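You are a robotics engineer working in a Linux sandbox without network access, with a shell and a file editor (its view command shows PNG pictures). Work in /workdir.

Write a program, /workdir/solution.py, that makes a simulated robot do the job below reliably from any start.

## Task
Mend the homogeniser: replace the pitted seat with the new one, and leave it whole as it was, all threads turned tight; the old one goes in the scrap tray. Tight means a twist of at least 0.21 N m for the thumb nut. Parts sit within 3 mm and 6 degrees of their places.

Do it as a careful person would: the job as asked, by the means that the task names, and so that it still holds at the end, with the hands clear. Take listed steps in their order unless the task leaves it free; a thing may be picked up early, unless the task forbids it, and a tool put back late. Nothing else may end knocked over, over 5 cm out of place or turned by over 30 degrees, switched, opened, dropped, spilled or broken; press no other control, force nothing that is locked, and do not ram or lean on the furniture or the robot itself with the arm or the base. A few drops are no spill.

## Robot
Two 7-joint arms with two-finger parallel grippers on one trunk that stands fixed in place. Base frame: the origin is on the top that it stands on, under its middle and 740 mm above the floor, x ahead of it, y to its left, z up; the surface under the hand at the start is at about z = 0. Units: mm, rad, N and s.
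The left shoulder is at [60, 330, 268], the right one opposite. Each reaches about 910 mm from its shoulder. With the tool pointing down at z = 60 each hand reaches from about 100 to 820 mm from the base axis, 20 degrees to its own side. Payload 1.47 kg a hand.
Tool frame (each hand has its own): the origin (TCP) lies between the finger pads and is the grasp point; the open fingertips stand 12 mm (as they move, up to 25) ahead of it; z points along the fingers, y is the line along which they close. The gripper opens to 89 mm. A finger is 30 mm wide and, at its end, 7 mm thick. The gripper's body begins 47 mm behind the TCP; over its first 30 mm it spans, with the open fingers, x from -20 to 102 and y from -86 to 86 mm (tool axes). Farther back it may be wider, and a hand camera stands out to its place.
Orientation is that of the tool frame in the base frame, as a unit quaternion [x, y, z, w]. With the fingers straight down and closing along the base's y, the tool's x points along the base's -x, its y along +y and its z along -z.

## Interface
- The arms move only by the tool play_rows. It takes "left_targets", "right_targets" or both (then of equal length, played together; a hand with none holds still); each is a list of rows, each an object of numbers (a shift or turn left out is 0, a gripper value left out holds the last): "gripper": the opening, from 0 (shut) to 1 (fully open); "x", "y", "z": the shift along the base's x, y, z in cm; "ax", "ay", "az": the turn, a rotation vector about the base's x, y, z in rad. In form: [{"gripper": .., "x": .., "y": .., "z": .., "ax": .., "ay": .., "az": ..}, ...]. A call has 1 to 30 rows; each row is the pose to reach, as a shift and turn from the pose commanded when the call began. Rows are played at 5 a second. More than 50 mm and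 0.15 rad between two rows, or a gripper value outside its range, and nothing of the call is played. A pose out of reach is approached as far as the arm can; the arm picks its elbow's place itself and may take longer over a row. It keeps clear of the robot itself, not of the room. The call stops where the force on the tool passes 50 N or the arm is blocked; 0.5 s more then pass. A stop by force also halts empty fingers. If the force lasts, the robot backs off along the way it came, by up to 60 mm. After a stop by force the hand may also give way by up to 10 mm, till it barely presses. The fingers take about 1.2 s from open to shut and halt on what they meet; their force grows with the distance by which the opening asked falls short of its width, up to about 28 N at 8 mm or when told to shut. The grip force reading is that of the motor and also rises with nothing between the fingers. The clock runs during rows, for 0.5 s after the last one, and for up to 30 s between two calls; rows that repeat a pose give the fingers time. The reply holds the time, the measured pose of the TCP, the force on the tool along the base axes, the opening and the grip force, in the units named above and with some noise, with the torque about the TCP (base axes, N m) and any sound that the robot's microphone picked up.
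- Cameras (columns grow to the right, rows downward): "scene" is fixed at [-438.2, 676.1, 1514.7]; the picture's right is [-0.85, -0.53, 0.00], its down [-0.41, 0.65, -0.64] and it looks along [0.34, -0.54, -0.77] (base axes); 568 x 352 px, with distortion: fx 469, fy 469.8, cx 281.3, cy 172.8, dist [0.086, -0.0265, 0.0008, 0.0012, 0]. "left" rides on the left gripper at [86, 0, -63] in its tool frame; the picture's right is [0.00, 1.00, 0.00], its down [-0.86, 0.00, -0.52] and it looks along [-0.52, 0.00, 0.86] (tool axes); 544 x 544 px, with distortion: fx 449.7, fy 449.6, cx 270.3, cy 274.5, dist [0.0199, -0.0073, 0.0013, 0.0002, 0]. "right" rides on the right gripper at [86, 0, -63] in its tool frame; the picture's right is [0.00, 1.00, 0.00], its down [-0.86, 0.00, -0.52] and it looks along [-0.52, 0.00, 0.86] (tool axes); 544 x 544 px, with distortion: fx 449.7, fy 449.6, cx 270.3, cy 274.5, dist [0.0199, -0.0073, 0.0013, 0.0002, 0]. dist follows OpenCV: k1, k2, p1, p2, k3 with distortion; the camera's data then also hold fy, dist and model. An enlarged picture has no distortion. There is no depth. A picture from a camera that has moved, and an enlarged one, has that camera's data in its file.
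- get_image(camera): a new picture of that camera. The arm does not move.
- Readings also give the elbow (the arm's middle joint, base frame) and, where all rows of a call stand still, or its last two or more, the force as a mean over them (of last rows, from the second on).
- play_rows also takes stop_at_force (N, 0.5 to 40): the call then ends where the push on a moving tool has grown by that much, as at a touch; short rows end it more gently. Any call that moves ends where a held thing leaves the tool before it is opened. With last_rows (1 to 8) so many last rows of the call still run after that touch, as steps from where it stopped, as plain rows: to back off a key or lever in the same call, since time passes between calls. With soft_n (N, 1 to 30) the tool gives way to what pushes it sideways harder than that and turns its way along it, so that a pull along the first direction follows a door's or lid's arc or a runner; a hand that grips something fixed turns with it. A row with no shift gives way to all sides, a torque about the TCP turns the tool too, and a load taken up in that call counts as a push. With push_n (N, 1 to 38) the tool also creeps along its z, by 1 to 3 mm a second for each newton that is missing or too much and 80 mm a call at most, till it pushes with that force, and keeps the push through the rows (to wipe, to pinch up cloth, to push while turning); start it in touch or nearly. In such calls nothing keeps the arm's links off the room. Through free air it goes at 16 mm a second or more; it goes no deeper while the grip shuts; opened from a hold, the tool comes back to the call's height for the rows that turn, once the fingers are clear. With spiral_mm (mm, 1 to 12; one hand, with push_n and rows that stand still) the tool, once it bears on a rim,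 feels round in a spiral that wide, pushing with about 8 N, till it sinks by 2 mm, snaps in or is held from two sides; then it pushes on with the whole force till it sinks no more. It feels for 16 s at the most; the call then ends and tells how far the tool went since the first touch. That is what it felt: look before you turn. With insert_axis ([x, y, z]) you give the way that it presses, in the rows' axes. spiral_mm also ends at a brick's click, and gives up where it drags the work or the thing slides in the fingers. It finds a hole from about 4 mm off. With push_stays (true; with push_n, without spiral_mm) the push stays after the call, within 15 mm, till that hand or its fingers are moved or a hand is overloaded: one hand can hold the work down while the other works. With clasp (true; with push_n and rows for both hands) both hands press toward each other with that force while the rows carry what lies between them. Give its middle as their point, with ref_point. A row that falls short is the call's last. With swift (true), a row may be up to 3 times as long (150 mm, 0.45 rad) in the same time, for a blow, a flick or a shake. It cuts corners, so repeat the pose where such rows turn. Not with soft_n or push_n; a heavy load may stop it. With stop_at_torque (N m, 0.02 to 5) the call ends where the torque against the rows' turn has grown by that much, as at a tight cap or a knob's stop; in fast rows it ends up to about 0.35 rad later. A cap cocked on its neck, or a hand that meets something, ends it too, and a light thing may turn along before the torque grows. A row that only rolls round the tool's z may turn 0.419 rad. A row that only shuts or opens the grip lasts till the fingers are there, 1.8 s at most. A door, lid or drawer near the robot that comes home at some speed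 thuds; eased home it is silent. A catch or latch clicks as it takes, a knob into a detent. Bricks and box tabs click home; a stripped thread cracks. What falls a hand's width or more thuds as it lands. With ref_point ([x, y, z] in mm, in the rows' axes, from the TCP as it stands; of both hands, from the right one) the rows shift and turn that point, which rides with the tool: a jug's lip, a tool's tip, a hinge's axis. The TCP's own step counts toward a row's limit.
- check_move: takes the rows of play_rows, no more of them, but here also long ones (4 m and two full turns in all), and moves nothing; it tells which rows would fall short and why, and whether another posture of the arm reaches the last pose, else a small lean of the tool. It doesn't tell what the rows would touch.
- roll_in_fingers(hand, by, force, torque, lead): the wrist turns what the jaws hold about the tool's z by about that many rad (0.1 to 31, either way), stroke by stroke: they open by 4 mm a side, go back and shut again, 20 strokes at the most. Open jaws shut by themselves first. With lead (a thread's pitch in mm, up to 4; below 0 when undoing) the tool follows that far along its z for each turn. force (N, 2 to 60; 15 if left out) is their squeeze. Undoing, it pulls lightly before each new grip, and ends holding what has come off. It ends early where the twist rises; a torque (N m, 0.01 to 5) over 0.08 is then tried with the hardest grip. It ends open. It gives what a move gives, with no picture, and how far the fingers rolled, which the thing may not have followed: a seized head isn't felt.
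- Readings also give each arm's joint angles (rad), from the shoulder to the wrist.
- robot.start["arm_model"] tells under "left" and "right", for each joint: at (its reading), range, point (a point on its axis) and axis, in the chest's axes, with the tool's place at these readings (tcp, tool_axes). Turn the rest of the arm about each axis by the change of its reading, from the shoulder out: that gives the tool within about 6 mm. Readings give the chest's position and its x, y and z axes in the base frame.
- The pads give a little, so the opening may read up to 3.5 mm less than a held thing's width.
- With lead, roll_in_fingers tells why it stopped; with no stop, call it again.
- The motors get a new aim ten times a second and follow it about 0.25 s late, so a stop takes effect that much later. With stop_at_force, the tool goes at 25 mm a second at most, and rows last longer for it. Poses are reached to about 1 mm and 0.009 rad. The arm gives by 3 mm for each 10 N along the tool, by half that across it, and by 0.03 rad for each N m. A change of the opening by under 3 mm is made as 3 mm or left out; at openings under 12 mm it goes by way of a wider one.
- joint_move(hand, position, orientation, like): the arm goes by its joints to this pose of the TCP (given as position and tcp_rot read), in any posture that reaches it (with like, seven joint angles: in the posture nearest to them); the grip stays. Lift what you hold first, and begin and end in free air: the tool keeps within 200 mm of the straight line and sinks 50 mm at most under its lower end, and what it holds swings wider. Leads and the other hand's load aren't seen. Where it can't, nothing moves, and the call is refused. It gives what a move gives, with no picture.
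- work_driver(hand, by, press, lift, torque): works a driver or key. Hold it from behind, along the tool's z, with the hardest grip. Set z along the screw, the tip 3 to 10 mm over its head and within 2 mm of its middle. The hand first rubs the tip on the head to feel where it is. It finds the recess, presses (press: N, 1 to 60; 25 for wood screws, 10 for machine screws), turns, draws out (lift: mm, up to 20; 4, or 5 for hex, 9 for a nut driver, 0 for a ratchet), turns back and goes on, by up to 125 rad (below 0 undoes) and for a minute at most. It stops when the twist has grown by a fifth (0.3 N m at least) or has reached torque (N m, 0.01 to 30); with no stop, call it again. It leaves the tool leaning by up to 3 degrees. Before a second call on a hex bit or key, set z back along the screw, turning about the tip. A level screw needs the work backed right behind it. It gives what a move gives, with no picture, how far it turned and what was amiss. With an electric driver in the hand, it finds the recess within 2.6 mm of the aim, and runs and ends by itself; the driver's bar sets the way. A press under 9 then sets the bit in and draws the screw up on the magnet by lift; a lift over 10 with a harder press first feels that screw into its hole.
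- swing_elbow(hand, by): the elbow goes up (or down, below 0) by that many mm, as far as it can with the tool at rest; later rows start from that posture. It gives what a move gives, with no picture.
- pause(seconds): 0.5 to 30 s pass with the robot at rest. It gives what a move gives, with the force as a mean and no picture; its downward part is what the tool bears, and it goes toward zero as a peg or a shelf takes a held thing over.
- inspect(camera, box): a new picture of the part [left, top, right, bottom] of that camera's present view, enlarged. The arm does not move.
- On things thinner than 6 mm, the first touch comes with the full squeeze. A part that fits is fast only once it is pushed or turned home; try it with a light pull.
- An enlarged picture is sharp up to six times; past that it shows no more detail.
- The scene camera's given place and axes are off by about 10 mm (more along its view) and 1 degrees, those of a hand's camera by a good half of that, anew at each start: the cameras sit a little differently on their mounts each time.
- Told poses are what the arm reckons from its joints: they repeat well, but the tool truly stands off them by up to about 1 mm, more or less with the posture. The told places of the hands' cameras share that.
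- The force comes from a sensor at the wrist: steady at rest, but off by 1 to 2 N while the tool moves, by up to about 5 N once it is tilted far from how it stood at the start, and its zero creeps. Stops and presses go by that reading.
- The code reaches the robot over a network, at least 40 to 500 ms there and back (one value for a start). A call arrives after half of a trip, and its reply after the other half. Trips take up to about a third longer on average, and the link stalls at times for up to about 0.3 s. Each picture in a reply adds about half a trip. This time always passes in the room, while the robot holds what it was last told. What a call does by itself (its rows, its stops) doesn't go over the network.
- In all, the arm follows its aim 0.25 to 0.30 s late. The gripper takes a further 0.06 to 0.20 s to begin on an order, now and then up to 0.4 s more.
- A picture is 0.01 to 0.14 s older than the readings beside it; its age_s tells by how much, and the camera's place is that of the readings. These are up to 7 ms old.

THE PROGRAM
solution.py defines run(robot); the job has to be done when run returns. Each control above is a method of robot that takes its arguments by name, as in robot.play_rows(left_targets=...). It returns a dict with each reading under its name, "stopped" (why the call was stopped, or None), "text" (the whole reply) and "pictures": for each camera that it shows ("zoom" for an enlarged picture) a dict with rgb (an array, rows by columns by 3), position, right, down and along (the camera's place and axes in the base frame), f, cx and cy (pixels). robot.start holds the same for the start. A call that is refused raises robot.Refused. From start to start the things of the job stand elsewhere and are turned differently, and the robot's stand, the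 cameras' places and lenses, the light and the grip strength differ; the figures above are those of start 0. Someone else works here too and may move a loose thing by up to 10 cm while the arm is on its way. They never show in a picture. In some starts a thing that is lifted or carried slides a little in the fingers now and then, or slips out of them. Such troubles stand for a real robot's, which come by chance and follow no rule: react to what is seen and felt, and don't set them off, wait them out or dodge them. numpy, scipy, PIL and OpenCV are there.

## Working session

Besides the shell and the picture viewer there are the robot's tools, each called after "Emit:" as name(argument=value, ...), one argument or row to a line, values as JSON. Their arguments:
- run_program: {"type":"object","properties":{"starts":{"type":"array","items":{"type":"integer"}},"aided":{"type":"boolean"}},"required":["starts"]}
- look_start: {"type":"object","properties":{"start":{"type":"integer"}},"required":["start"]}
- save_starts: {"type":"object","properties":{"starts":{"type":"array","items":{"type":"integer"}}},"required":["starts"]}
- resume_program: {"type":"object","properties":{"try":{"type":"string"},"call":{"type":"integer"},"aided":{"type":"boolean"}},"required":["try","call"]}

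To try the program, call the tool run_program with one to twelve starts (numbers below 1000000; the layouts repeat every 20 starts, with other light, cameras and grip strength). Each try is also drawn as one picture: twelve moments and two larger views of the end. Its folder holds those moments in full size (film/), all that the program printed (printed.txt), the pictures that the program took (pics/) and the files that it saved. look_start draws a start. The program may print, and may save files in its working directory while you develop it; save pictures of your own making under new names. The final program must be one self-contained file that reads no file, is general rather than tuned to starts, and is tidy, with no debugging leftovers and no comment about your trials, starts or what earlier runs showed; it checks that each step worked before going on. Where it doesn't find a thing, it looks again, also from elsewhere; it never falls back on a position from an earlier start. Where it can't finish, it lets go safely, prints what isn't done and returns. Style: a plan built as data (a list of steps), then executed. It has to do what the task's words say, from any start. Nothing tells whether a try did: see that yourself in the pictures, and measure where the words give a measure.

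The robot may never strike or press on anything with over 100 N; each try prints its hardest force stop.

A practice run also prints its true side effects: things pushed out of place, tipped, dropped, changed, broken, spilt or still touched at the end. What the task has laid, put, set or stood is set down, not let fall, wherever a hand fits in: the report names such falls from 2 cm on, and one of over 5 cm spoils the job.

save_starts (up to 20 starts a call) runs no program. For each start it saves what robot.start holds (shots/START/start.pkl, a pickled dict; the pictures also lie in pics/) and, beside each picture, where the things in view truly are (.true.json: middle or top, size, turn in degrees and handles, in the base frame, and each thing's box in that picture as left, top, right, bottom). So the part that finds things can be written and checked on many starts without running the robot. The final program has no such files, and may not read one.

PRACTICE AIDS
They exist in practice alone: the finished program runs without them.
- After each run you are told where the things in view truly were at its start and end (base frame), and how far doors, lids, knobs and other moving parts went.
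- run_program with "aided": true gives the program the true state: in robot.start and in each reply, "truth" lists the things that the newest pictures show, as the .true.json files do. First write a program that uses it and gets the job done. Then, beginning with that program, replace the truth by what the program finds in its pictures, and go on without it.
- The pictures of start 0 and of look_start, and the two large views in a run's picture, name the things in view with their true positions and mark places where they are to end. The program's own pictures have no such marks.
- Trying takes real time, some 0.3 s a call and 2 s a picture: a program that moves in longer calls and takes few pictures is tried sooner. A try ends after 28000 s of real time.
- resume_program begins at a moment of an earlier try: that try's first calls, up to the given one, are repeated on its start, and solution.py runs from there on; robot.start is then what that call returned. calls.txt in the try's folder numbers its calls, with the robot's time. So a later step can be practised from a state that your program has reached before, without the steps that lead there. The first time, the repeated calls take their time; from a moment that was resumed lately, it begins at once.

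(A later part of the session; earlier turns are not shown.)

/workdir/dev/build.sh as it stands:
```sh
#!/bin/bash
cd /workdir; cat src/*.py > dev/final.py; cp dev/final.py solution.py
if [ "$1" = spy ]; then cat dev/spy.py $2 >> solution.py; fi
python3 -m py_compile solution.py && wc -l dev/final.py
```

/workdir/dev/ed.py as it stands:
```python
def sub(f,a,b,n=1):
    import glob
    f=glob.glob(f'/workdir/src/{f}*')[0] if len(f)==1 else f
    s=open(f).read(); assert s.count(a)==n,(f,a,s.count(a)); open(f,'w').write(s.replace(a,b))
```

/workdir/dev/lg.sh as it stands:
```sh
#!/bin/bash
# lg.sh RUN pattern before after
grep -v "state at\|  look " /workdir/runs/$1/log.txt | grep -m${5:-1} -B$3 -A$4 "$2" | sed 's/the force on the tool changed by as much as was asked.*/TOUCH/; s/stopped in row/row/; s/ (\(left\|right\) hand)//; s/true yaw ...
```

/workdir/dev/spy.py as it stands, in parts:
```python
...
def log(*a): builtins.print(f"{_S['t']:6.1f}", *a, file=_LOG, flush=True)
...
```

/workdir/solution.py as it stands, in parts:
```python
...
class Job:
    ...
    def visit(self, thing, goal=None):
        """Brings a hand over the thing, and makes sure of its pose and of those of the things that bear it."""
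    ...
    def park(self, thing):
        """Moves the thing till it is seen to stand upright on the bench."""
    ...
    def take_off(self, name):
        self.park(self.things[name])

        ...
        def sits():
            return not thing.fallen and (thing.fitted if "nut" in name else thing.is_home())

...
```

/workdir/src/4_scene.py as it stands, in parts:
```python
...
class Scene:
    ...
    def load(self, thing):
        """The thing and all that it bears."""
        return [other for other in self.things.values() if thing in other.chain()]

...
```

View /tmp/seat.png

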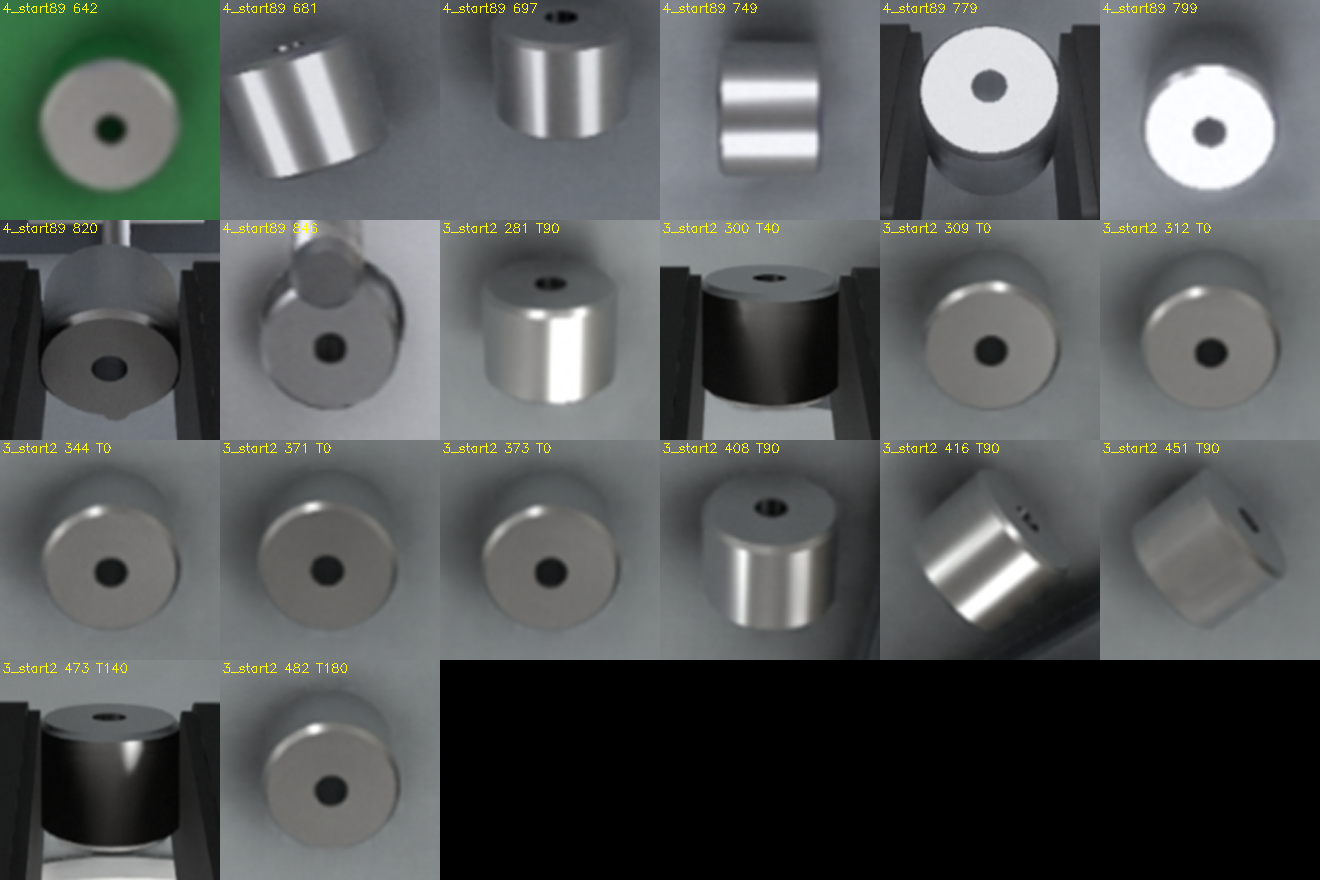

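Emit:
run_program(
  starts=[90,91,92,93,94,95,96,97,98,99],
  aided=false,
)

```text
start 90: the program ran to its end; ended at 1338 s after 627 calls; force stops 0; side effects: none; picture: runs/045_start90/film.png
truly, at the start (base frame, mm): homogeniser block middle [233.0, -236.0, 61.0], turned -96.0 degrees; valve guide middle [233.0, -236.0, 44.0], turned -96.0 degrees; valve plunger middle [233.0, -235.0, 77.0], turned -96.0 degrees; valve spring middle [233.0, -235.0, 82.0], turned -96.0 degrees; yoke middle [234.0, -235.0, 100.0], turned -96.0 degrees; thumb nut middle [237.0, -196.0, 114.0], turned -96.0 degrees; thumb nut middle [229.0, -275.0, 114.0], turned -96.0 degrees; scrap top [314.0, -484.0, 4.0], turned -108.0 degrees; leaflet middle [475.0, -124.0, 133.0], turned -99.0 degrees; scrap tray middle [314.0, -484.0, 9.0], turned -108.0 degrees; wipes pack middle [585.0, -570.0, 38.0], turned -90.0 degrees
truly, at the end (base frame, mm): homogeniser block middle [234.0, -236.0, 61.0], turned -96.0 degrees; valve guide middle [233.0, -236.0, 44.0], turned -96.0 degrees; valve plunger middle [233.0, -237.0, 77.0], turned -96.0 degrees; valve spring middle [233.0, -237.0, 82.0], turned -97.0 degrees; yoke middle [234.0, -236.0, 100.0], turned -96.0 degrees; thumb nut middle [238.0, -196.0, 114.0], turned 41.0 degrees; thumb nut middle [229.0, -276.0, 114.0], turned 159.0 degrees; pitted seat middle [316.0, -486.0, 13.0], turned 162.0 degrees; scrap top [314.0, -484.0, 4.0], turned -108.0 degrees; scrap tray middle [314.0, -484.0, 9.0], turned -108.0 degrees; wipes pack middle [585.0, -570.0, 38.0], turned -90.0 degrees
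1338 The homogeniser is mended.

start 91: the program ran to its end; ended at 1195 s after 581 calls; force stops 0; side effects: none; picture: runs/045_start91/film.png
truly, at the start (base frame, mm): homogeniser block middle [193.0, 137.0, 61.0], turned -127.0 degrees; new seat middle [366.0, 316.0, 13.0], turned -83.0 degrees; valve guide middle [193.0, 137.0, 44.0], turned -127.0 degrees; valve plunger middle [193.0, 137.0, 77.0], turned -127.0 degrees; valve spring middle [193.0, 137.0, 82.0], turned -127.0 degrees; yoke middle [194.0, 137.0, 100.0], turned -127.0 degrees; thumb nut middle [217.0, 169.0, 114.0], turned -127.0 degrees; thumb nut middle [169.0, 105.0, 114.0], turned -127.0 degrees; scrap top [387.0, -439.0, 4.0], turned -91.0 degrees; leaflet middle [591.0, -160.0, 133.0], turned -84.0 degrees; spares tray middle [374.0, 317.0, 9.0], turned -83.0 degrees; glove pack middle [635.0, 420.0, 38.0], turned -90.0 degrees
truly, at the end (base frame, mm): homogeniser block middle [193.0, 137.0, 61.0], turned -127.0 degrees; valve guide middle [194.0, 137.0, 44.0], turned -126.0 degrees; valve plunger middle [194.0, 137.0, 77.0], turned -125.0 degrees; yoke middle [193.0, 137.0, 100.0], turned -127.0 degrees; thumb nut middle [217.0, 169.0, 114.0], turned 45.0 degrees; thumb nut middle [169.0, 105.0, 114.0], turned -146.0 degrees; pitted seat middle [388.0, -440.0, 13.0], turned 142.0 degrees; scrap top [387.0, -439.0, 4.0], turned -91.0 degrees; scrap tray middle [387.0, -439.0, 9.0], turned -91.0 degrees
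629 fit guide: the guide slipped out of the fingers
1194 The homogeniser is mended.

start 92: the program ran to its end; ended at 1239 s after 551 calls; force stops 0; side effects: none; picture: runs/045_start92/film.png
truly, at the start (base frame, mm): homogeniser block middle [166.0, 18.0, 61.0], turned -135.0 degrees; valve guide middle [166.0, 18.0, 44.0], turned -135.0 degrees; valve plunger middle [166.0, 18.0, 77.0], turned -135.0 degrees; yoke middle [166.0, 18.0, 100.0], turned -135.0 degrees; thumb nut middle [194.0, 46.0, 114.0], turned -135.0 degrees; thumb nut middle [137.0, -11.0, 114.0], turned -135.0 degrees; leaflet middle [455.0, -292.0, 133.0], turned -99.0 degrees; spares tray middle [315.0, 192.0, 9.0], turned -94.0 degrees; glove pack middle [585.0, 270.0, 38.0], turned -90.0 degrees; scrap tray middle [293.0, -630.0, 9.0], turned -69.0 degrees
truly, at the end (base frame, mm): homogeniser block middle [165.0, 18.0, 61.0], turned -135.0 degrees; new seat middle [165.0, 18.0, 33.0], turned 165.0 degrees; valve guide middle [165.0, 19.0, 44.0], turned -135.0 degrees; valve plunger middle [165.0, 18.0, 77.0], turned -135.0 degrees; yoke middle [165.0, 18.0, 100.0], turned -135.0 degrees; thumb nut middle [194.0, 46.0, 114.0], turned -88.0 degrees; thumb nut middle [137.0, -11.0, 114.0], turned 44.0 degrees; pitted seat middle [294.0, -631.0, 13.0], turned 141.0 degrees; scrap top [294.0, -630.0, 4.0], turned -69.0 degrees; scrap tray middle [294.0, -630.0, 9.0], turned -69.0 degrees; wipes pack middle [585.0, -670.0, 38.0], turned -90.0 degrees
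1238 The homogeniser is mended.

start 93: the program ran to its end; ended at 1284 s after 620 calls; force stops 0; side effects: none; picture: runs/045_start93/film.png
truly, at the start (base frame, mm): homogeniser block middle [167.0, 138.0, 61.0], turned -136.0 degrees; new seat middle [373.0, 344.0, 13.0], turned -84.0 degrees; valve guide middle [167.0, 138.0, 44.0], turned -136.0 degrees; valve plunger middle [167.0, 138.0, 77.0], turned -136.0 degrees; valve spring middle [167.0, 138.0, 82.0], turned -136.0 degrees; yoke middle [167.0, 138.0, 100.0], turned -136.0 degrees; thumb nut middle [196.0, 166.0, 114.0], turned -136.0 degrees; thumb nut middle [138.0, 110.0, 114.0], turned -136.0 degrees; scrap top [314.0, -440.0, 4.0], turned -104.0 degrees; leaflet middle [552.0, -124.0, 133.0], turned -81.0 degrees; spares tray middle [381.0, 345.0, 9.0], turned -84.0 degrees; glove pack middle [635.0, 420.0, 38.0], turned -90.0 degrees
truly, at the end (base frame, mm): homogeniser block middle [167.0, 138.0, 61.0], turned -136.0 degrees; valve guide middle [167.0, 137.0, 44.0], turned -136.0 degrees; valve plunger middle [167.0, 138.0, 77.0], turned -136.0 degrees; yoke middle [168.0, 138.0, 100.0], turned -137.0 degrees; thumb nut middle [196.0, 166.0, 114.0], turned -63.0 degrees; thumb nut middle [138.0, 110.0, 114.0], turned -179.0 degrees; pitted seat middle [316.0, -441.0, 13.0], turned 166.0 degrees; scrap top [314.0, -440.0, 4.0], turned -104.0 degrees; scrap tray middle [314.0, -440.0, 9.0], turned -104.0 degrees
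1284 The homogeniser is mended.

start 94: the program ran to its end; ended at 2048 s after 795 calls; force stops 0; side effects: none; picture: runs/045_start94/film.png
truly, at the start (base frame, mm): homogeniser block middle [361.0, 216.0, 61.0], turned -65.0 degrees; new seat middle [333.0, 449.0, 13.0], turned -86.0 degrees; valve guide middle [361.0, 216.0, 44.0], turned -65.0 degrees; valve plunger middle [361.0, 216.0, 77.0], turned -65.0 degrees; yoke middle [361.0, 216.0, 100.0], turned -65.0 degrees; thumb nut middle [344.0, 252.0, 114.0], turned -65.0 degrees; thumb nut middle [378.0, 179.0, 114.0], turned -65.0 degrees; scrap top [312.0, -304.0, 4.0], turned -81.0 degrees; leaflet middle [581.0, -11.0, 133.0], turned -94.0 degrees; spares tray middle [341.0, 450.0, 9.0], turned -86.0 degrees; glove pack middle [635.0, 520.0, 38.0], turned -90.0 degrees; scrap tray middle [312.0, -304.0, 9.0], turned -81.0 degrees
truly, at the end (base frame, mm): homogeniser block middle [336.0, 218.0, 61.0], turned -63.0 degrees; new seat middle [337.0, 217.0, 33.0], turned 176.0 degrees; valve guide middle [302.0, -40.0, 14.0], turned -63.0 degrees; valve plunger middle [302.0, -40.0, 43.0], turned -91.0 degrees; valve spring middle [341.0, 161.0, 42.0], turned 64.0 degrees; yoke middle [201.0, 59.0, 6.0], turned -65.0 degrees; thumb nut middle [322.0, 61.0, 9.0], turned -110.0 degrees; thumb nut middle [257.0, 208.0, 9.0], turned 131.0 degrees; pitted seat middle [307.0, -306.0, 13.0], turned -172.0 degrees; scrap top [313.0, -304.0, 4.0], turned -81.0 degrees; spares tray middle [341.0, 450.0, 9.0], turned -86.0 degrees
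684 fit guide: the guide slipped out of the fingers
903 fit guide: the guide does not slide home
1084 fit guide: the guide does not slide home
1285 fit guide: the guide does not slide home
1474 fit guide: the guide does not slide home
1639 fit guide: the guide does not slide home
1824 fit guide: the guide does not slide home
2022 fit guide: the guide does not slide home
2048 Not done: fit guide; fit plunger; fit spring; fit yoke; fit second nut; fit first nut; run_down first nut; run_down second nut; tighten second nut first nut; inspect yoke first nut second nut

start 95: the program ran to its end; ended at 1234 s after 601 calls; force stops 0; side effects: none; picture: runs/045_start95/film.png
truly, at the start (base frame, mm): homogeniser block middle [160.0, 135.0, 61.0], turned -120.0 degrees; new seat middle [272.0, 615.0, 13.0], turned -90.0 degrees; valve guide middle [160.0, 135.0, 44.0], turned -120.0 degrees; valve plunger middle [160.0, 135.0, 77.0], turned -120.0 degrees; yoke middle [160.0, 135.0, 100.0], turned -120.0 degrees; thumb nut middle [180.0, 170.0, 114.0], turned -120.0 degrees; thumb nut middle [140.0, 100.0, 114.0], turned -120.0 degrees; scrap top [331.0, -265.0, 4.0], turned -93.0 degrees; leaflet middle [497.0, 261.0, 133.0], turned -81.0 degrees; glove pack middle [585.0, 670.0, 38.0], turned -90.0 degrees; spares tray middle [280.0, 615.0, 9.0], turned -90.0 degrees; scrap tray middle [331.0, -265.0, 9.0], turned -93.0 degrees; wipes pack middle [585.0, -270.0, 38.0], turned -90.0 degrees
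truly, at the end (base frame, mm): homogeniser block middle [160.0, 136.0, 61.0], turned -120.0 degrees; valve guide middle [160.0, 136.0, 44.0], turned -120.0 degrees; valve plunger middle [160.0, 137.0, 77.0], turned -119.0 degrees; yoke middle [160.0, 136.0, 100.0], turned -120.0 degrees; thumb nut middle [179.0, 171.0, 114.0], turned -141.0 degrees; thumb nut middle [140.0, 101.0, 114.0], turned 141.0 degrees; pitted seat middle [333.0, -263.0, 13.0], turned -153.0 degrees; scrap top [331.0, -265.0, 4.0], turned -93.0 degrees; spares tray middle [280.0, 615.0, 9.0], turned -90.0 degrees; folded blue t-shirt middle [99.0, -662.0, 29.0], turned -89.0 degrees; glove pack middle [585.0, 670.0, 38.0], turned -90.0 degrees
1234 The homogeniser is mended.

start 96: the program ran to its end; ended at 1182 s after 554 calls; force stops 0; side effects: none; picture: runs/045_start96/film.png
truly, at the start (base frame, mm): homogeniser block middle [234.0, -141.0, 61.0], turned -119.0 degrees; new seat middle [344.0, 163.0, 13.0], turned -89.0 degrees; valve guide middle [234.0, -141.0, 44.0], turned -119.0 degrees; valve plunger middle [234.0, -141.0, 77.0], turned -119.0 degrees; valve spring middle [234.0, -141.0, 82.0], turned -119.0 degrees; yoke middle [235.0, -141.0, 100.0], turned -119.0 degrees; thumb nut middle [254.0, -106.0, 114.0], turned -119.0 degrees; thumb nut middle [215.0, -176.0, 114.0], turned -119.0 degrees; scrap top [391.0, -604.0, 4.0], turned -67.0 degrees; scrap tray middle [391.0, -604.0, 9.0], turned -67.0 degrees; leaflet middle [529.0, -238.0, 133.0], turned -81.0 degrees; spares tray middle [352.0, 163.0, 9.0], turned -89.0 degrees
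truly, at the end (base frame, mm): homogeniser block middle [234.0, -141.0, 61.0], turned -119.0 degrees; new seat middle [234.0, -141.0, 33.0], turned -179.0 degrees; valve guide middle [234.0, -140.0, 44.0], turned -119.0 degrees; valve plunger middle [234.0, -140.0, 77.0], turned -119.0 degrees; valve spring middle [234.0, -140.0, 82.0], turned -119.0 degrees; yoke middle [233.0, -141.0, 100.0], turned -119.0 degrees; thumb nut middle [253.0, -106.0, 114.0], turned -42.0 degrees; thumb nut middle [214.0, -176.0, 114.0], turned -33.0 degrees; pitted seat middle [391.0, -605.0, 13.0], turned 145.0 degrees; scrap top [391.0, -605.0, 4.0], turned -67.0 degrees; scrap tray middle [391.0, -605.0, 9.0], turned -67.0 degrees
1182 The homogeniser is mended.

start 97: the program ran to its end; ended at 1158 s after 561 calls; force stops 0; side effects: none; picture: runs/045_start97/film.png
truly, at the start (base frame, mm): homogeniser block middle [124.0, -27.0, 61.0], turned -92.0 degrees; valve guide middle [124.0, -27.0, 44.0], turned -92.0 degrees; valve plunger middle [124.0, -27.0, 77.0], turned -92.0 degrees; valve spring middle [124.0, -27.0, 82.0], turned -92.0 degrees; yoke middle [124.0, -27.0, 100.0], turned -92.0 degrees; thumb nut middle [125.0, 13.0, 114.0], turned -92.0 degrees; thumb nut middle [123.0, -67.0, 114.0], turned -92.0 degrees; scrap top [343.0, -158.0, 4.0], turned -113.0 degrees; scrap tray middle [343.0, -158.0, 9.0], turned -113.0 degrees; wipes pack middle [585.0, -270.0, 38.0], turned -90.0 degrees; leaflet middle [537.0, 259.0, 133.0], turned -102.0 degrees
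truly, at the end (base frame, mm): homogeniser block middle [124.0, -28.0, 61.0], turned -91.0 degrees; valve guide middle [124.0, -28.0, 44.0], turned -92.0 degrees; valve plunger middle [124.0, -28.0, 77.0], turned -91.0 degrees; valve spring middle [124.0, -28.0, 82.0], turned -91.0 degrees; yoke middle [124.0, -27.0, 100.0], turned -92.0 degrees; thumb nut middle [125.0, 12.0, 114.0], turned -95.0 degrees; thumb nut middle [123.0, -68.0, 114.0], turned -58.0 degrees; pitted seat middle [345.0, -156.0, 13.0], turned -143.0 degrees; scrap top [343.0, -158.0, 4.0], turned -113.0 degrees; folded blue t-shirt middle [99.0, -662.0, 29.0], turned -89.0 degrees; glove pack middle [585.0, 670.0, 38.0], turned -90.0 degrees
1158 The homogeniser is mended.

start 98: the program ran to its end; ended at 1067 s after 559 calls; force stops 0; side effects: none; picture: runs/045_start98/film.png
truly, at the start (base frame, mm): homogeniser block middle [296.0, 233.0, 61.0], turned -102.0 degrees; new seat middle [313.0, 528.0, 13.0], turned -87.0 degrees; valve guide middle [296.0, 233.0, 44.0], turned -102.0 degrees; valve plunger middle [297.0, 233.0, 77.0], turned -102.0 degrees; valve spring middle [297.0, 233.0, 82.0], turned -102.0 degrees; yoke middle [297.0, 233.0, 100.0], turned -102.0 degrees; thumb nut middle [305.0, 272.0, 114.0], turned -102.0 degrees; thumb nut middle [288.0, 193.0, 114.0], turned -102.0 degrees; scrap top [323.0, -277.0, 4.0], turned -96.0 degrees; leaflet middle [540.0, 52.0, 133.0], turned -80.0 degrees; spares tray middle [321.0, 528.0, 9.0], turned -87.0 degrees
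truly, at the end (base frame, mm): homogeniser block middle [296.0, 233.0, 61.0], turned -102.0 degrees; valve guide middle [297.0, 233.0, 44.0], turned -102.0 degrees; valve plunger middle [297.0, 233.0, 77.0], turned -102.0 degrees; yoke middle [296.0, 233.0, 100.0], turned -102.0 degrees; thumb nut middle [304.0, 272.0, 114.0], turned 93.0 degrees; thumb nut middle [288.0, 194.0, 114.0], turned -154.0 degrees; scrap top [323.0, -277.0, 4.0], turned -96.0 degrees; spares tray middle [321.0, 528.0, 9.0], turned -87.0 degrees; glove pack middle [585.0, 570.0, 38.0], turned -90.0 degrees
1067 The homogeniser is mended.

start 99: the program ran to its end; ended at 1250 s after 582 calls; force stops 0; side effects: none; picture: runs/045_start99/film.png
truly, at the start (base frame, mm): homogeniser block middle [157.0, 72.0, 61.0], turned -126.0 degrees; new seat middle [300.0, 305.0, 13.0], turned -93.0 degrees; valve guide middle [157.0, 72.0, 44.0], turned -126.0 degrees; valve plunger middle [157.0, 72.0, 77.0], turned -126.0 degrees; valve spring middle [157.0, 72.0, 82.0], turned -127.0 degrees; yoke middle [157.0, 72.0, 100.0], turned -126.0 degrees; thumb nut middle [181.0, 105.0, 114.0], turned -126.0 degrees; thumb nut middle [133.0, 40.0, 114.0], turned -126.0 degrees; scrap top [322.0, -457.0, 4.0], turned -73.0 degrees; leaflet middle [545.0, -2.0, 133.0], turned -91.0 degrees; spares tray middle [308.0, 305.0, 9.0], turned -93.0 degrees; glove pack middle [585.0, 370.0, 38.0], turned -90.0 degrees
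truly, at the end (base frame, mm): homogeniser block middle [157.0, 72.0, 61.0], turned -126.0 degrees; valve guide middle [158.0, 73.0, 44.0], turned -127.0 degrees; valve plunger middle [158.0, 73.0, 77.0], turned -127.0 degrees; valve spring middle [158.0, 73.0, 82.0], turned -127.0 degrees; yoke middle [157.0, 72.0, 100.0], turned -127.0 degrees; thumb nut middle [181.0, 105.0, 114.0], turned 43.0 degrees; thumb nut middle [133.0, 40.0, 114.0], turned -21.0 degrees; pitted seat middle [324.0, -458.0, 13.0], turned 166.0 degrees; scrap top [322.0, -457.0, 4.0], turned -73.0 degrees; scrap tray middle [322.0, -457.0, 9.0], turned -73.0 degrees; wipes pack middle [585.0, -570.0, 38.0], turned -90.0 degrees
1250 The homogeniser is mended.
```

```bash
cd /workdir; W=170 dev/lg.sh 045_start94 "slipped out" 14 110 | grep -v CHECK | sed "s/\['head pan.*//"
```

```text
 656.3 #317 l play4 [360.9,215.0,96.1] h-66 F[0.2,0.0,1.0] Tz0.01 g41.5 J[24,-15,-3,157,-2,39,-43] 
 658.2 #319 l play4 [361.0,215.4,189.9] h-65 F[-0.2,0.1,0.7] Tz0.01 g41.5 J[24,-27,-3,149,-2,58,-43] 
 658.2 see block 0.86 (361.1,215.3,0.0 y-65.1 t0.0) 
 658.2 see new seat 0.85 (360.9,215.2,22.7 y-65.1 t0.0) 
 658.2 STEP fit guide cpu 94
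 663.3 #322 l play14 [321.1,-41.6,130.2] h-65 F[-0.3,0.0,0.7] Tz0.01 g55.5 J[37,5,19,129,-3,47,-8] 
 663.3 see guide 0.98 (321.0,-41.2,-0.0 y-65.1 t0.0) 
 665.3 #325 l play1 [321.3,-41.5,130.0] h-65 F[-0.2,0.0,1.0] Tz0.01 g55.5 J[36,5,19,129,-3,47,-8] 
 666.4 #326 l play1 [321.1,-41.4,113.7] h-65 F[-0.3,0.2,0.7] Tz0.01 g55.5 J[37,7,19,130,-3,44,-8] 
 673.2 #327 l play30 [321.0,-40.7,39.6] h-65 F[0.0,0.2,1.0] Tz0.01 g55.5 J[38,17,17,132,-9,32,-4] 
 674.2 #328 l play1 [321.1,-41.0,37.4] h-65 F[-0.1,-0.1,1.0] Tz0.01 g55.5 J[38,17,17,132,-9,32,-3] 
 676.4 #329 l play1 [320.9,-40.8,37.5] h-65 F[-0.2,-0.3,1.1] Tz0.0 g38.1 J[38,17,17,132,-9,32,-3] 
 678.6 #330 l play7 [321.1,-40.9,68.9] h-65 F[0.0,-0.1,1.1] Tz0.0 g38.4 J[37,12,18,132,-7,37,-5] 
 683.5 #332 l play19 [361.4,216.0,165.6] h-65 F[-0.1,0.0,0.3] Tz0.01 g20.5 J[23,-25,-2,151,-1,53,-43] 
 683.5 PRINT fit guide: the guide slipped out of the fingers
 683.5 STEP free_hand cpu 94
 685.1 #333 l play1 [361.2,215.8,165.2] h-65 F[-0.3,0.0,0.8] Tz0.01 g39.7 J[23,-25,-2,151,-1,53,-43] ['heard: thud']
 686.5 #334 l play3 [361.5,215.9,189.9] h-65 F[-0.1,0.0,0.7] Tz0.0 g39.7 J[23,-27,-2,149,-1,58,-43] 
 686.5 STEP fit guide cpu 94
 688.2 #336 l play1 [361.6,215.9,189.8] h-65 F[-0.1,0.1,0.8] Tz0.0 g56.4 J[23,-27,-2,149,-1,58,-43] 
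 688.2 see block 0.81 (361.2,215.6,0.0 y-65.1 t0.0) 
 688.2 see guide 0.30 (303.2,152.7,-0.0 y-61.5 t0.0) 
 688.2 see guide 0.24 (292.3,144.3,19.0 y-71.7 t90.0) 
 688.2 see guide 0.34 (302.1,152.0,2.5 y-62.5 t4.6) 
 688.2 see guide 0.00 
 708.0 #339 l play19 [321.4,215.7,259.7] h0 F[-0.1,-0.4,0.2] Tz0.02 g88.3 J[10,-64,19,163,9,56,19] 
 708.0 see guide 0.36 (303.0,153.1,-0.0 y-61.2 t0.0) 
 708.0 see guide 0.20 (294.4,154.8,19.0 y-84.4 t90.0) 
 708.0 see guide 0.35 (307.0,149.5,10.1 y-59.1 t9.1) 
 708.0 see guide 0.00 
 723.4 #342 l play18 [303.3,152.9,129.7] h-61 F[-0.2,0.4,0.7] Tz0.01 g56.4 J[29,-25,8,159,5,47,-29] 
 723.4 see guide 0.54 (296.0,150.4,-0.0 y-71.7 t0.0) 
 723.4 see guide 0.33 (290.3,140.0,19.0 y-71.9 t90.0) 
 723.4 see guide 0.36 (293.2,157.9,19.0 y-72.7 t24.6) 
 723.4 see guide 0.00 
 741.2 #345 l play2 [295.6,151.2,129.3] h-72 F[-0.3,0.4,1.0] Tz0.01 g56.4 J[31,-27,6,160,4,47,-37] 
 741.2 see guide 0.92 (296.1,150.5,-0.0 y-71.8 t0.0) 
 743.2 #348 l play1 [295.8,151.0,129.5] h-72 F[-0.1,0.5,0.9] Tz0.01 g56.4 J[31,-27,6,160,4,47,-37] 
 744.3 #349 l play1 [296.0,150.9,113.2] h-72 F[-0.5,0.5,0.8] Tz0.0 g56.4 J[31,-24,6,161,4,43,-37] 
 751.1 #350 l play30 [296.1,150.7,39.6] h-72 F[-0.3,0.3,0.9] Tz0.01 g56.4 J[30,-9,7,164,3,24,-37] 
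 752.1 #351 l play1 [296.0,150.5,37.7] h-72 F[-0.3,0.4,0.8] Tz0.01 g56.4 J[30,-8,7,164,3,24,-36] 
 753.7 #352 l play1 [295.9,150.6,37.7] h-72 F[0.1,0.1,1.0] Tz0.01 g38.1 J[30,-8,7,164,3,24,-36] 
 755.9 #353 l play7 [296.1,150.6,67.8] h-72 F[0.0,0.5,-1.0] Tz0.0 g38.1 J[31,-16,7,164,4,32,-37] 
 759.2 #355 l play11 [361.2,216.4,165.4] h-65 F[-0.4,0.5,-1.0] Tz0.01 g38.1 J[23,-25,-2,151,-1,53,-43] 
 759.2 see block 0.91 (361.4,215.7,0.0 y-65.2 t0.0) 
 759.2 see guide 0.96 (360.5,216.3,127.1 y-65.4 t0.4) HELD
 761.5 #357 l play1 [362.5,216.3,165.8] h-65 F[-0.4,0.4,-0.9] Tz0.0 g38.1 J[23,-25,-3,152,-1,53,-44] 
 765.2 #358 l play30 [361.8,216.2,137.2] h-65 F[-0.3,0.2,-0.9] Tz0.01 g38.1 J[23,-21,-3,154,-1,47,-43] row 14: TOUCH
 766.6 #359 l play30 [362.1,215.9,137.1] h-65 F[-0.4,0.1,-0.4] Tz0.01 g38.1 J[23,-21,-2,154,-1,47,-43] row 3: TOUCH
 772.1 SPIRAL
 772.1 #360 l play1 [361.0,216.6,90.7] h-65 F[-0.1,0.3,-0.8] Tz0.0 g38.1 J[24,-15,-4,158,1,36,-47] row 1: it sank and bears again, or is held from two sides; the comm ['t
 773.5 #361 l play13 [361.5,216.7,90.7] h-65 F[-0.2,0.4,-1.2] Tz0.01 g38.1 J[24,-15,-4,158,1,36,-47] row 3: TOUCH
 774.9 #362 l play13 [361.5,216.7,90.7] h-65 F[-0.4,0.3,-0.9] Tz0.01 g38.1 J[24,-15,-4,158,1,36,-47] row 3: TOUCH
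 792.3 SPIRAL
 792.3 #363 l play1 [359.5,217.4,89.1] h-66 F[4.1,1.2,2.9] Tz0.39 g38.1 J[24,-16,-5,159,2,34,-49] ['the left tool went since the first touch: [-2.2, 0.4, -1.2]']
 794.7 #364 l play8 [356.7,217.0,163.1] h-67 F[-0.2,0.6,-0.8] Tz0.0 g38.1 J[23,-27,-4,154,1,52,-48] 
 796.4 #366 l play3 [362.1,215.8,167.1] h-65 F[-0.1,0.5,-0.8] Tz0.0 g38.1 J[22,-25,-2,151,-1,53,-44] 
 796.4 see block 0.92 (359.8,215.6,0.0 y-65.9 t0.0) 
 796.4 see guide 0.97 (361.6,215.4,129.0 y-65.5 t0.6) HELD
 798.6 #368 l play1 [360.9,215.7,166.4] h-66 F[0.0,0.4,-0.6] Tz0.01 g38.1 J[23,-25,-2,151,-1,54,-44] 
 805.4 #369 l play30 [360.9,215.4,92.4] h-66 F[-0.1,0.4,-0.9] Tz0.01 g38.1 J[23,-14,-2,157,-1,38,-45] 
 806.7 #370 l play13 [360.8,215.5,91.3] h-66 F[-0.2,0.5,-0.9] Tz0.0 g38.1 J[23,-14,-2,157,-1,37,-45] row 3: TOUCH
 807.9 #371 l play13 [361.0,215.4,91.5] h-66 F[-0.3,0.3,-1.0] Tz0.01 g38.1 J[23,-14,-2,157,-1,37,-45] row 2: TOUCH
 821.6 SPIRAL
 821.6 #372 l play1 [359.3,216.9,88.8] h-66 F[1.4,0.3,-1.0] Tz-0.04 g38.1 J[23,-15,-4,158,3,36,-49] row 1: it sank and bears again, or is held from two sides; the comm ['
 822.9 #373 l play12 [359.4,216.9,88.8] h-66 F[1.2,0.0,-1.4] Tz0.0 g38.1 J[23,-15,-4,158,3,36,-48] row 2: TOUCH
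 824.2 #374 l play12 [359.5,216.9,88.9] h-66 F[0.8,0.1,-1.3] Tz0.01 g38.1 J[23,-15,-4,158,3,36,-48] row 3: TOUCH
 841.6 SPIRAL
 841.6 #375 l play1 [359.6,217.1,88.7] h-67 F[1.8,-6.1,3.1] Tz0.28 g38.1 J[23,-14,-3,158,3,36,-49] ['the left tool went since the first touch: [0.0, 0.2, -0.1]']
 844.1 #376 l play8 [357.4,219.6,163.5] h-67 F[-0.5,0.1,-0.8] Tz0.0 g38.1 J[22,-25,-3,153,1,53,-49] 
 845.7 #378 l play3 [361.2,215.9,166.5] h-66 F[-0.3,0.2,-1.0] Tz0.0 g38.1 J[22,-24,-1,151,0,54,-45] 
 845.7 see block 0.89 (358.7,216.5,0.0 y-66.4 t0.0) 
 845.7 see guide 0.95 (360.3,215.9,128.6 y-65.8 t1.0) HELD
 848.0 #380 l play1 [360.7,216.0,166.2] h-66 F[0.0,0.2,-0.9] Tz0.0 g38.1 J[22,-24,0,151,-1,54,-44] 
 850.0 #381 l play30 [360.7,215.2,157.6] h-66 F[-0.1,0.4,-0.7] Tz0.0 g38.1 J[22,-23,0,151,-1,53,-44] row 6: TOUCH
 851.4 #382 l play30 [360.9,215.2,157.7] h-66 F[-0.4,0.4,-0.7] Tz0.0 g38.1 J[22,-23,0,151,-1,53,-44] row 3: TOUCH
 855.5 SPIRAL
 855.5 #383 l play1 [360.4,215.7,137.1] h-66 F[-0.6,0.3,-0.5] Tz-0.01 g38.1 J[21,-21,0,153,-1,48,-44] row 1: it sank and bears again, or is held from two sides; the comm 
 856.8 #384 l play30 [360.4,215.7,137.4] h-66 F[-0.2,0.5,-0.9] Tz0.0 g38.1 J[21,-21,0,153,-1,48,-44] row 3: TOUCH
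 858.2 #385 l play30 [360.4,215.5,137.3] h-66 F[-0.2,0.4,-0.6] Tz0.0 g38.1 J[21,-21,0,153,-1,48,-44] row 3: TOUCH
 863.8 SPIRAL
 863.8 #386 l play1 [359.1,216.7,89.6] h-67 F[0.3,-0.3,-1.0] Tz0.01 g38.1 J[22,-14,-2,157,1,37,-47] row 1: it sank and bears again, or is held from two sides; the comm ['
 866.2 #387 l play8 [359.0,216.7,165.6] h-67 F[-0.1,0.5,-0.9] Tz0.0 g38.1 J[21,-25,-1,151,1,54,-47] 
 867.8 #389 l play3 [359.6,216.2,165.9] h-66 F[-0.2,0.4,-0.9] Tz0.0 g38.1 J[21,-24,0,151,-1,54,-44] 
 867.8 see block 0.85 (358.7,217.3,0.0 y-66.3 t0.0) 
 867.8 see guide 0.97 (358.8,216.9,128.1 y-66.0 t0.4) HELD
 870.1 #391 l play1 [359.4,216.1,165.9] h-66 F[-0.2,0.4,-0.9] Tz0.0 g38.1 J[21,-24,0,151,-1,54,-44] 
 873.6 #392 l play30 [359.9,216.4,137.0] h-66 F[-0.6,0.6,-1.1] Tz-0.01 g38.1 J[21,-21,1,153,-1,49,-43] row 14: TOUCH
 875.0 #393 l play30 [360.1,216.2,136.9] h-66 F[-0.4,0.4,-1.1] Tz0.0 g38.1 J[21,-21,0,153,-1,48,-44] row 3: TOUCH
 880.7 SPIRAL
 880.7 #394 l play1 [359.0,216.6,89.7] h-67 F[0.0,-1.3,-1.5] Tz-0.02 g38.1 J[21,-14,-1,158,1,37,-47] row 1: it sank and bears again, or is held from two sides; the comm [
 881.9 #395 l play12 [359.3,216.7,89.8] h-67 F[-0.2,-0.1,-1.2] Tz-0.01 g38.1 J[21,-14,-1,158,1,37,-47] row 2: TOUCH
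 883.3 #396 l play12 [359.4,216.7,89.7] h-67 F[-0.5,0.4,-0.5] Tz0.0 g38.1 J[21,-14,-1,158,1,37,-47] row 3: TOUCH
 900.7 SPIRAL
 900.7 #397 l play1 [358.9,216.7,88.8] h-67 F[0.9,8.4,7.9] Tz0.66 g38.1 J[21,-15,-1,158,1,36,-48] ['the left tool went since the first touch: [-0.7, 0.1, -0.4]']
 903.1 #398 l play8 [356.3,215.1,162.8] h-69 F[-0.3,0.7,-0.4] Tz-0.01 g38.1 J[21,-26,-1,153,1,52,-49] 
 903.1 PRINT fit guide: the guide does not slide home
 903.1 STEP free_hand cpu 140
 909.1 #401 l play23 [321.9,-41.3,67.6] h-69 F[0.1,0.5,-0.7] Tz0.0 g38.1 J[34,14,21,130,-9,39,-7] 
 909.1 see guide 0.99 (321.1,-40.2,29.8 y-68.9 t0.3) HELD
 911.4 #403 l play3 [321.5,-41.4,49.0] h-69 F[0.0,0.5,-1.2] Tz0.0 g38.1 J[34,16,20,130,-11,36,-6] 
 913.5 #404 l play8 [321.5,-41.5,37.0] h-69 F[0.1,0.6,-0.6] Tz0.0 g38.1 J[35,18,20,130,-12,35,-5] row 7: TOUCH
 915.2 #405 l play1 [321.5,-41.6,37.1] h-69 F[0.1,0.6,1.2] Tz0.0 g56.7 J[35,18,20,130,-12,35,-5] 
 916.8 #406 l play4 [321.5,-41.4,77.2] h-69 F[-0.1,0.7,1.0] Tz0.0 g56.7 J[34,13,22,129,-8,41,-8] 
 919.6 #407 l play10 [321.0,-41.3,190.5] h-69 F[0.0,0.7,1.3] Tz-0.01 g56.7 J[32,1,23,122,-1,59,-13] 
 919.6 STEP fit guide cpu 140
 921.3 #409 l play3 [320.9,-40.8,130.4] h-69 F[0.0,0.5,1.4] Tz0.0 g56.7 J[32,5,23,129,-3,47,-12] 
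 921.3 see guide 0.97 (321.3,-41.4,0.0 y-68.8 t0.0) 
 923.4 #412 l play1 [321.9,-41.6,130.5] h-69 F[-0.1,0.7,1.1] Tz0.0 g56.7 J[32,5,23,129,-3,47,-12] 
 924.4 #413 l play1 [321.9,-41.5,114.6] h-69 F[-0.1,0.4,1.2] Tz0.0 g56.7 J[32,7,23,129,-4,44,-11] 
 931.2 #414 l play30 [321.7,-41.4,40.5] h-69 F[-0.3,0.8,1.0] Tz-0.01 g56.7 J[34,17,20,132,-11,33,-6] 
 932.2 #415 l play1 [321.7,-41.4,38.1] h-69 F[0.1,0.8,1.0] Tz0.0 g56.7 J[34,17,20,132,-11,32,-6] 
 934.3 #416 l play1 [321.8,-41.4,38.1] h-69 F[0.1,0.9,1.3] Tz0.0 g38.1 J[34,17,20,132,-11,32,-6] 
 936.6 #417 l play7 [321.5,-41.5,68.1] h-69 F[-0.1,0.7,-1.3] Tz-0.01 g38.1 J[33,13,22,131,-8,37,-8] 
 941.7 #419 l play20 [358.9,217.2,166.9] h-66 F[0.3,0.6,-0.9] Tz0.0 g38.1 J[19,-25,1,152,1,53,-46] 
 941.7 see block 0.86 (358.5,215.8,0.0 y-66.8 t0.0) 
 941.7 see guide 0.95 (358.0,218.1,127.9 y-66.4 t0.3) HELD
 944.0 #421 l play1 [360.1,214.9,166.7] h-67 F[0.1,0.6,-1.0] Tz0.0 g38.1 J[19,-25,2,151,1,54,-46] 
 945.9 #422 l play30 [360.8,214.4,158.8] h-67 F[0.0,0.4,-1.1] Tz0.0 g38.1 J[19,-24,2,152,1,52,-46] row 5: TOUCH
 947.3 #423 l play30 [360.5,214.5,158.4] h-67 F[-0.2,0.5,-1.2] Tz-0.02 g38.1 J[19,-24,2,152,1,52,-46] row 3: TOUCH
 953.9 SPIRAL
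 953.9 #424 l play1 [358.8,216.1,90.9] h-67 F[1.2,0.0,-0.5] Tz0.03 g38.1 J[20,-15,1,158,3,37,-49] row 1: it sank and bears again, or is held from two sides; the comm ['th
 955.3 #425 l play12 [359.1,216.2,90.9] h-67 F[-0.2,0.5,-0.5] Tz-0.01 g38.1 J[20,-15,1,158,3,37,-49] row 3: TOUCH
 956.7 #426 l play12 [359.3,216.2,90.9] h-67 F[0.3,0.6,-0.8] Tz-0.01 g38.1 J[20,-15,1,158,3,37,-49] row 3: TOUCH
 974.1 SPIRAL
```

View /workdir/runs/045_start94/film.png

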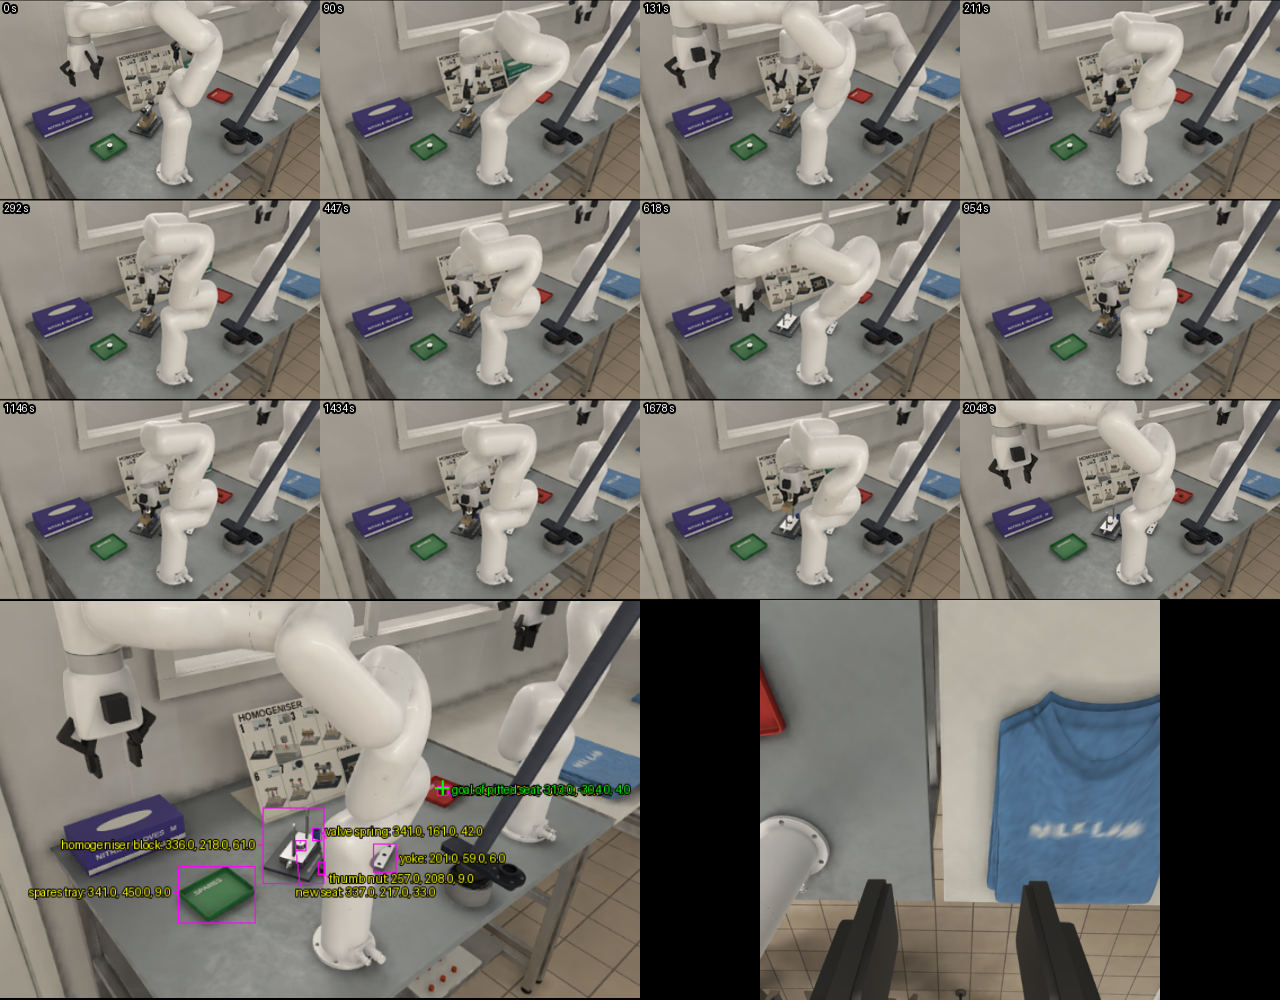

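```bash
cd /workdir; cat > /tmp/s.py <<'E'
import pickle,numpy as np,cv2
S=pickle.load(open('runs/045_start94/log.pkl','rb'))
ims=[]
for t in (663.3,688.2,741.2,759.2):
    s=min(S,key=lambda s:abs(s['t']-t)); im=np.ascontiguousarray(s['pic']['rgb'][...,::-1]).astype(np.uint8); cv2.putText(im,f"{s['t']:.0f}",(5,20),0,0.7,(0,255,255),2); ims.append(im)
cv2.imwrite('/tmp/v.png',np.vstack([np.hstack(ims[:2]),np.hstack(ims[2:])]))
E
python3 /tmp/s.py; grep "state at" -B0 runs/045_start94/log.txt | sed -n 8,13p; cat dev/resume.py
```

```text
--
 323.4    state at call 143
--
 480.6    state at call 227
--
 509.2    state at call 247
# resume.py RUN CALL : builds solution.py that goes on from that state
import sys,pickle,zlib,base64,os
os.system('/workdir/dev/build.sh spy '+' '.join(sys.argv[3:]))
n=int(sys.argv[2]); step,st=pickle.load(open(f'/workdir/runs/{sys.argv[1]}/states.pkl','rb'))[n]
open('/workdir/solution.py','a').write(f"\n_RESUME = {base64.b64encode(zlib.compress(pickle.dumps((n,step,st))))!r}\n"); print(step)
```

View /tmp/v.png

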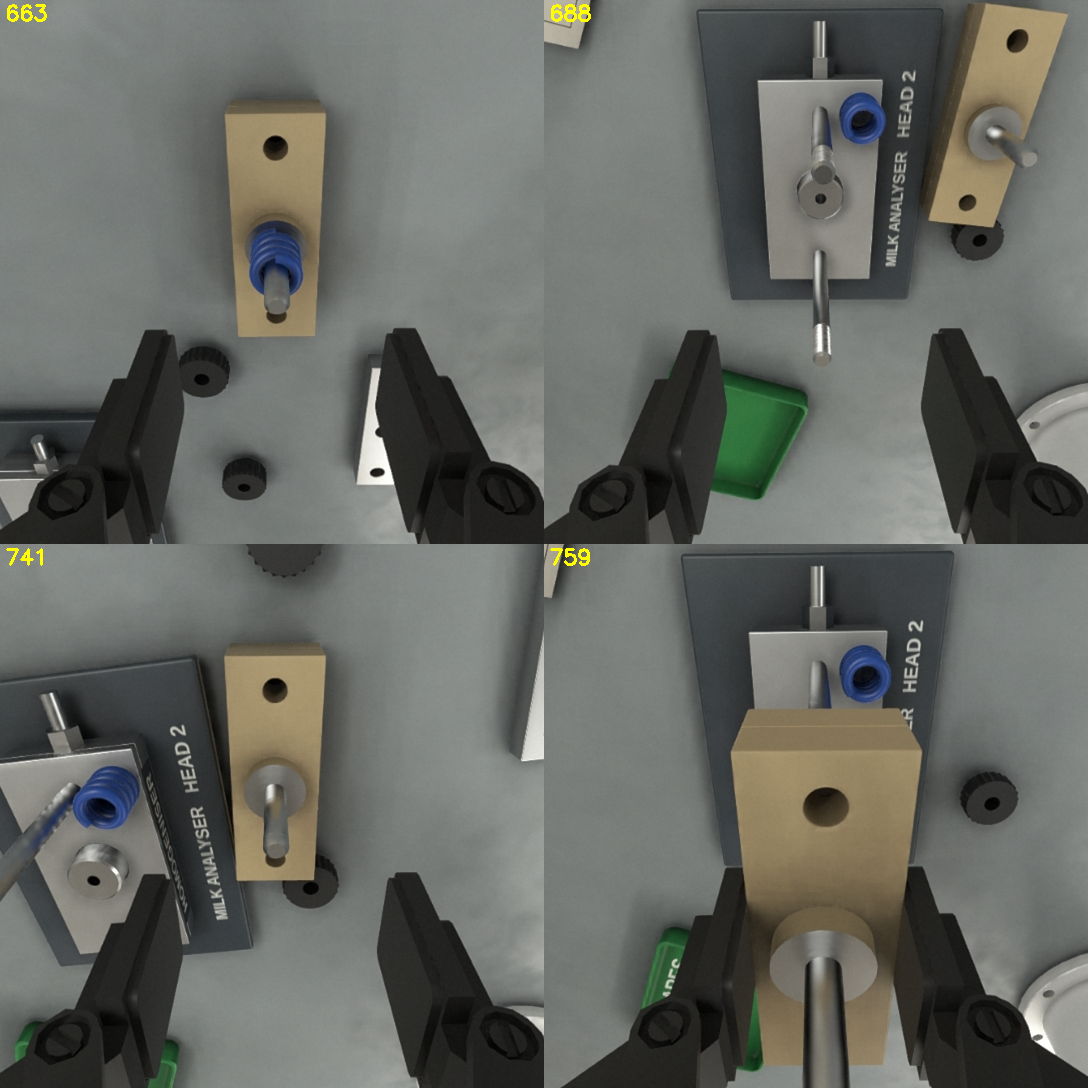

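```bash
cd /workdir; cat > /tmp/e.py <<'E'
import sys; sys.path.insert(0,'/workdir/dev')
from ed import sub
sub('3','''        self.reversible = "seat" in name or name == "yoke"      # whether its top and its foot are alike''',
'''        self.reversible = name.endswith(("seat", "spring", "yoke"))     # whether its top and its foot are alike''')
sub('4','''    def besides(self, thing):''','''    def riders(self, thing):
        """The parts that belong on the thing, from the lowest up."""
        return [rider for part in self.things.values() if part.base is thing for rider in (part, *self.riders(part))]

    def besides(self, thing):''')
sub('6','''    def take_off(self, name):
        self.park(self.things[name])
''','''    def take_off(self, name):
        """Stands a part on the bench, and then any part that it has shed on the way."""
        self.park(self.things[name])
        for rider in self.scene.riders(self.things[name]):
            self.visit(rider)
            if not rider.fitted:
                self.park(rider)
''')
sub('6','''        if thing.fitted:
            self.visit(thing)
        if not sits():
            self.fetch''','''        riders = self.scene.riders(thing)
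        if riders and any(part.fallen for part in (thing, *riders)):
            self.take_off(name)
        if thing.fitted:
            self.visit(thing)
        if not sits():
            self.fetch''')
E
python3 /tmp/e.py; grep -A1 "STEP fit guide" runs/045_start94/log.txt | head -8; python3 dev/resume.py 045_start94 334; echo "_EXTRA = ([], 4)" >> solution.py
```

```text
 658.2 STEP fit guide cpu 94
 663.3   #322 l play14 [321.1,-41.6,130.2] h-65 F[-0.3,0.0,0.7] Tz0.01 g55.5 J[37,5,19,129,-3,47,-8]  
--
 686.5 STEP fit guide cpu 94
 688.2   #336 l play1 [361.6,215.9,189.8] h-65 F[-0.1,0.1,0.8] Tz0.0 g56.4 J[23,-27,-2,149,-1,58,-43]  
--
 919.6 STEP fit guide cpu 140
 921.3   #409 l play3 [320.9,-40.8,130.4] h-69 F[0.0,0.5,1.4] Tz0.0 g56.7 J[32,5,23,129,-3,47,-12]  
1540 dev/final.py
('fit', 'guide')
```

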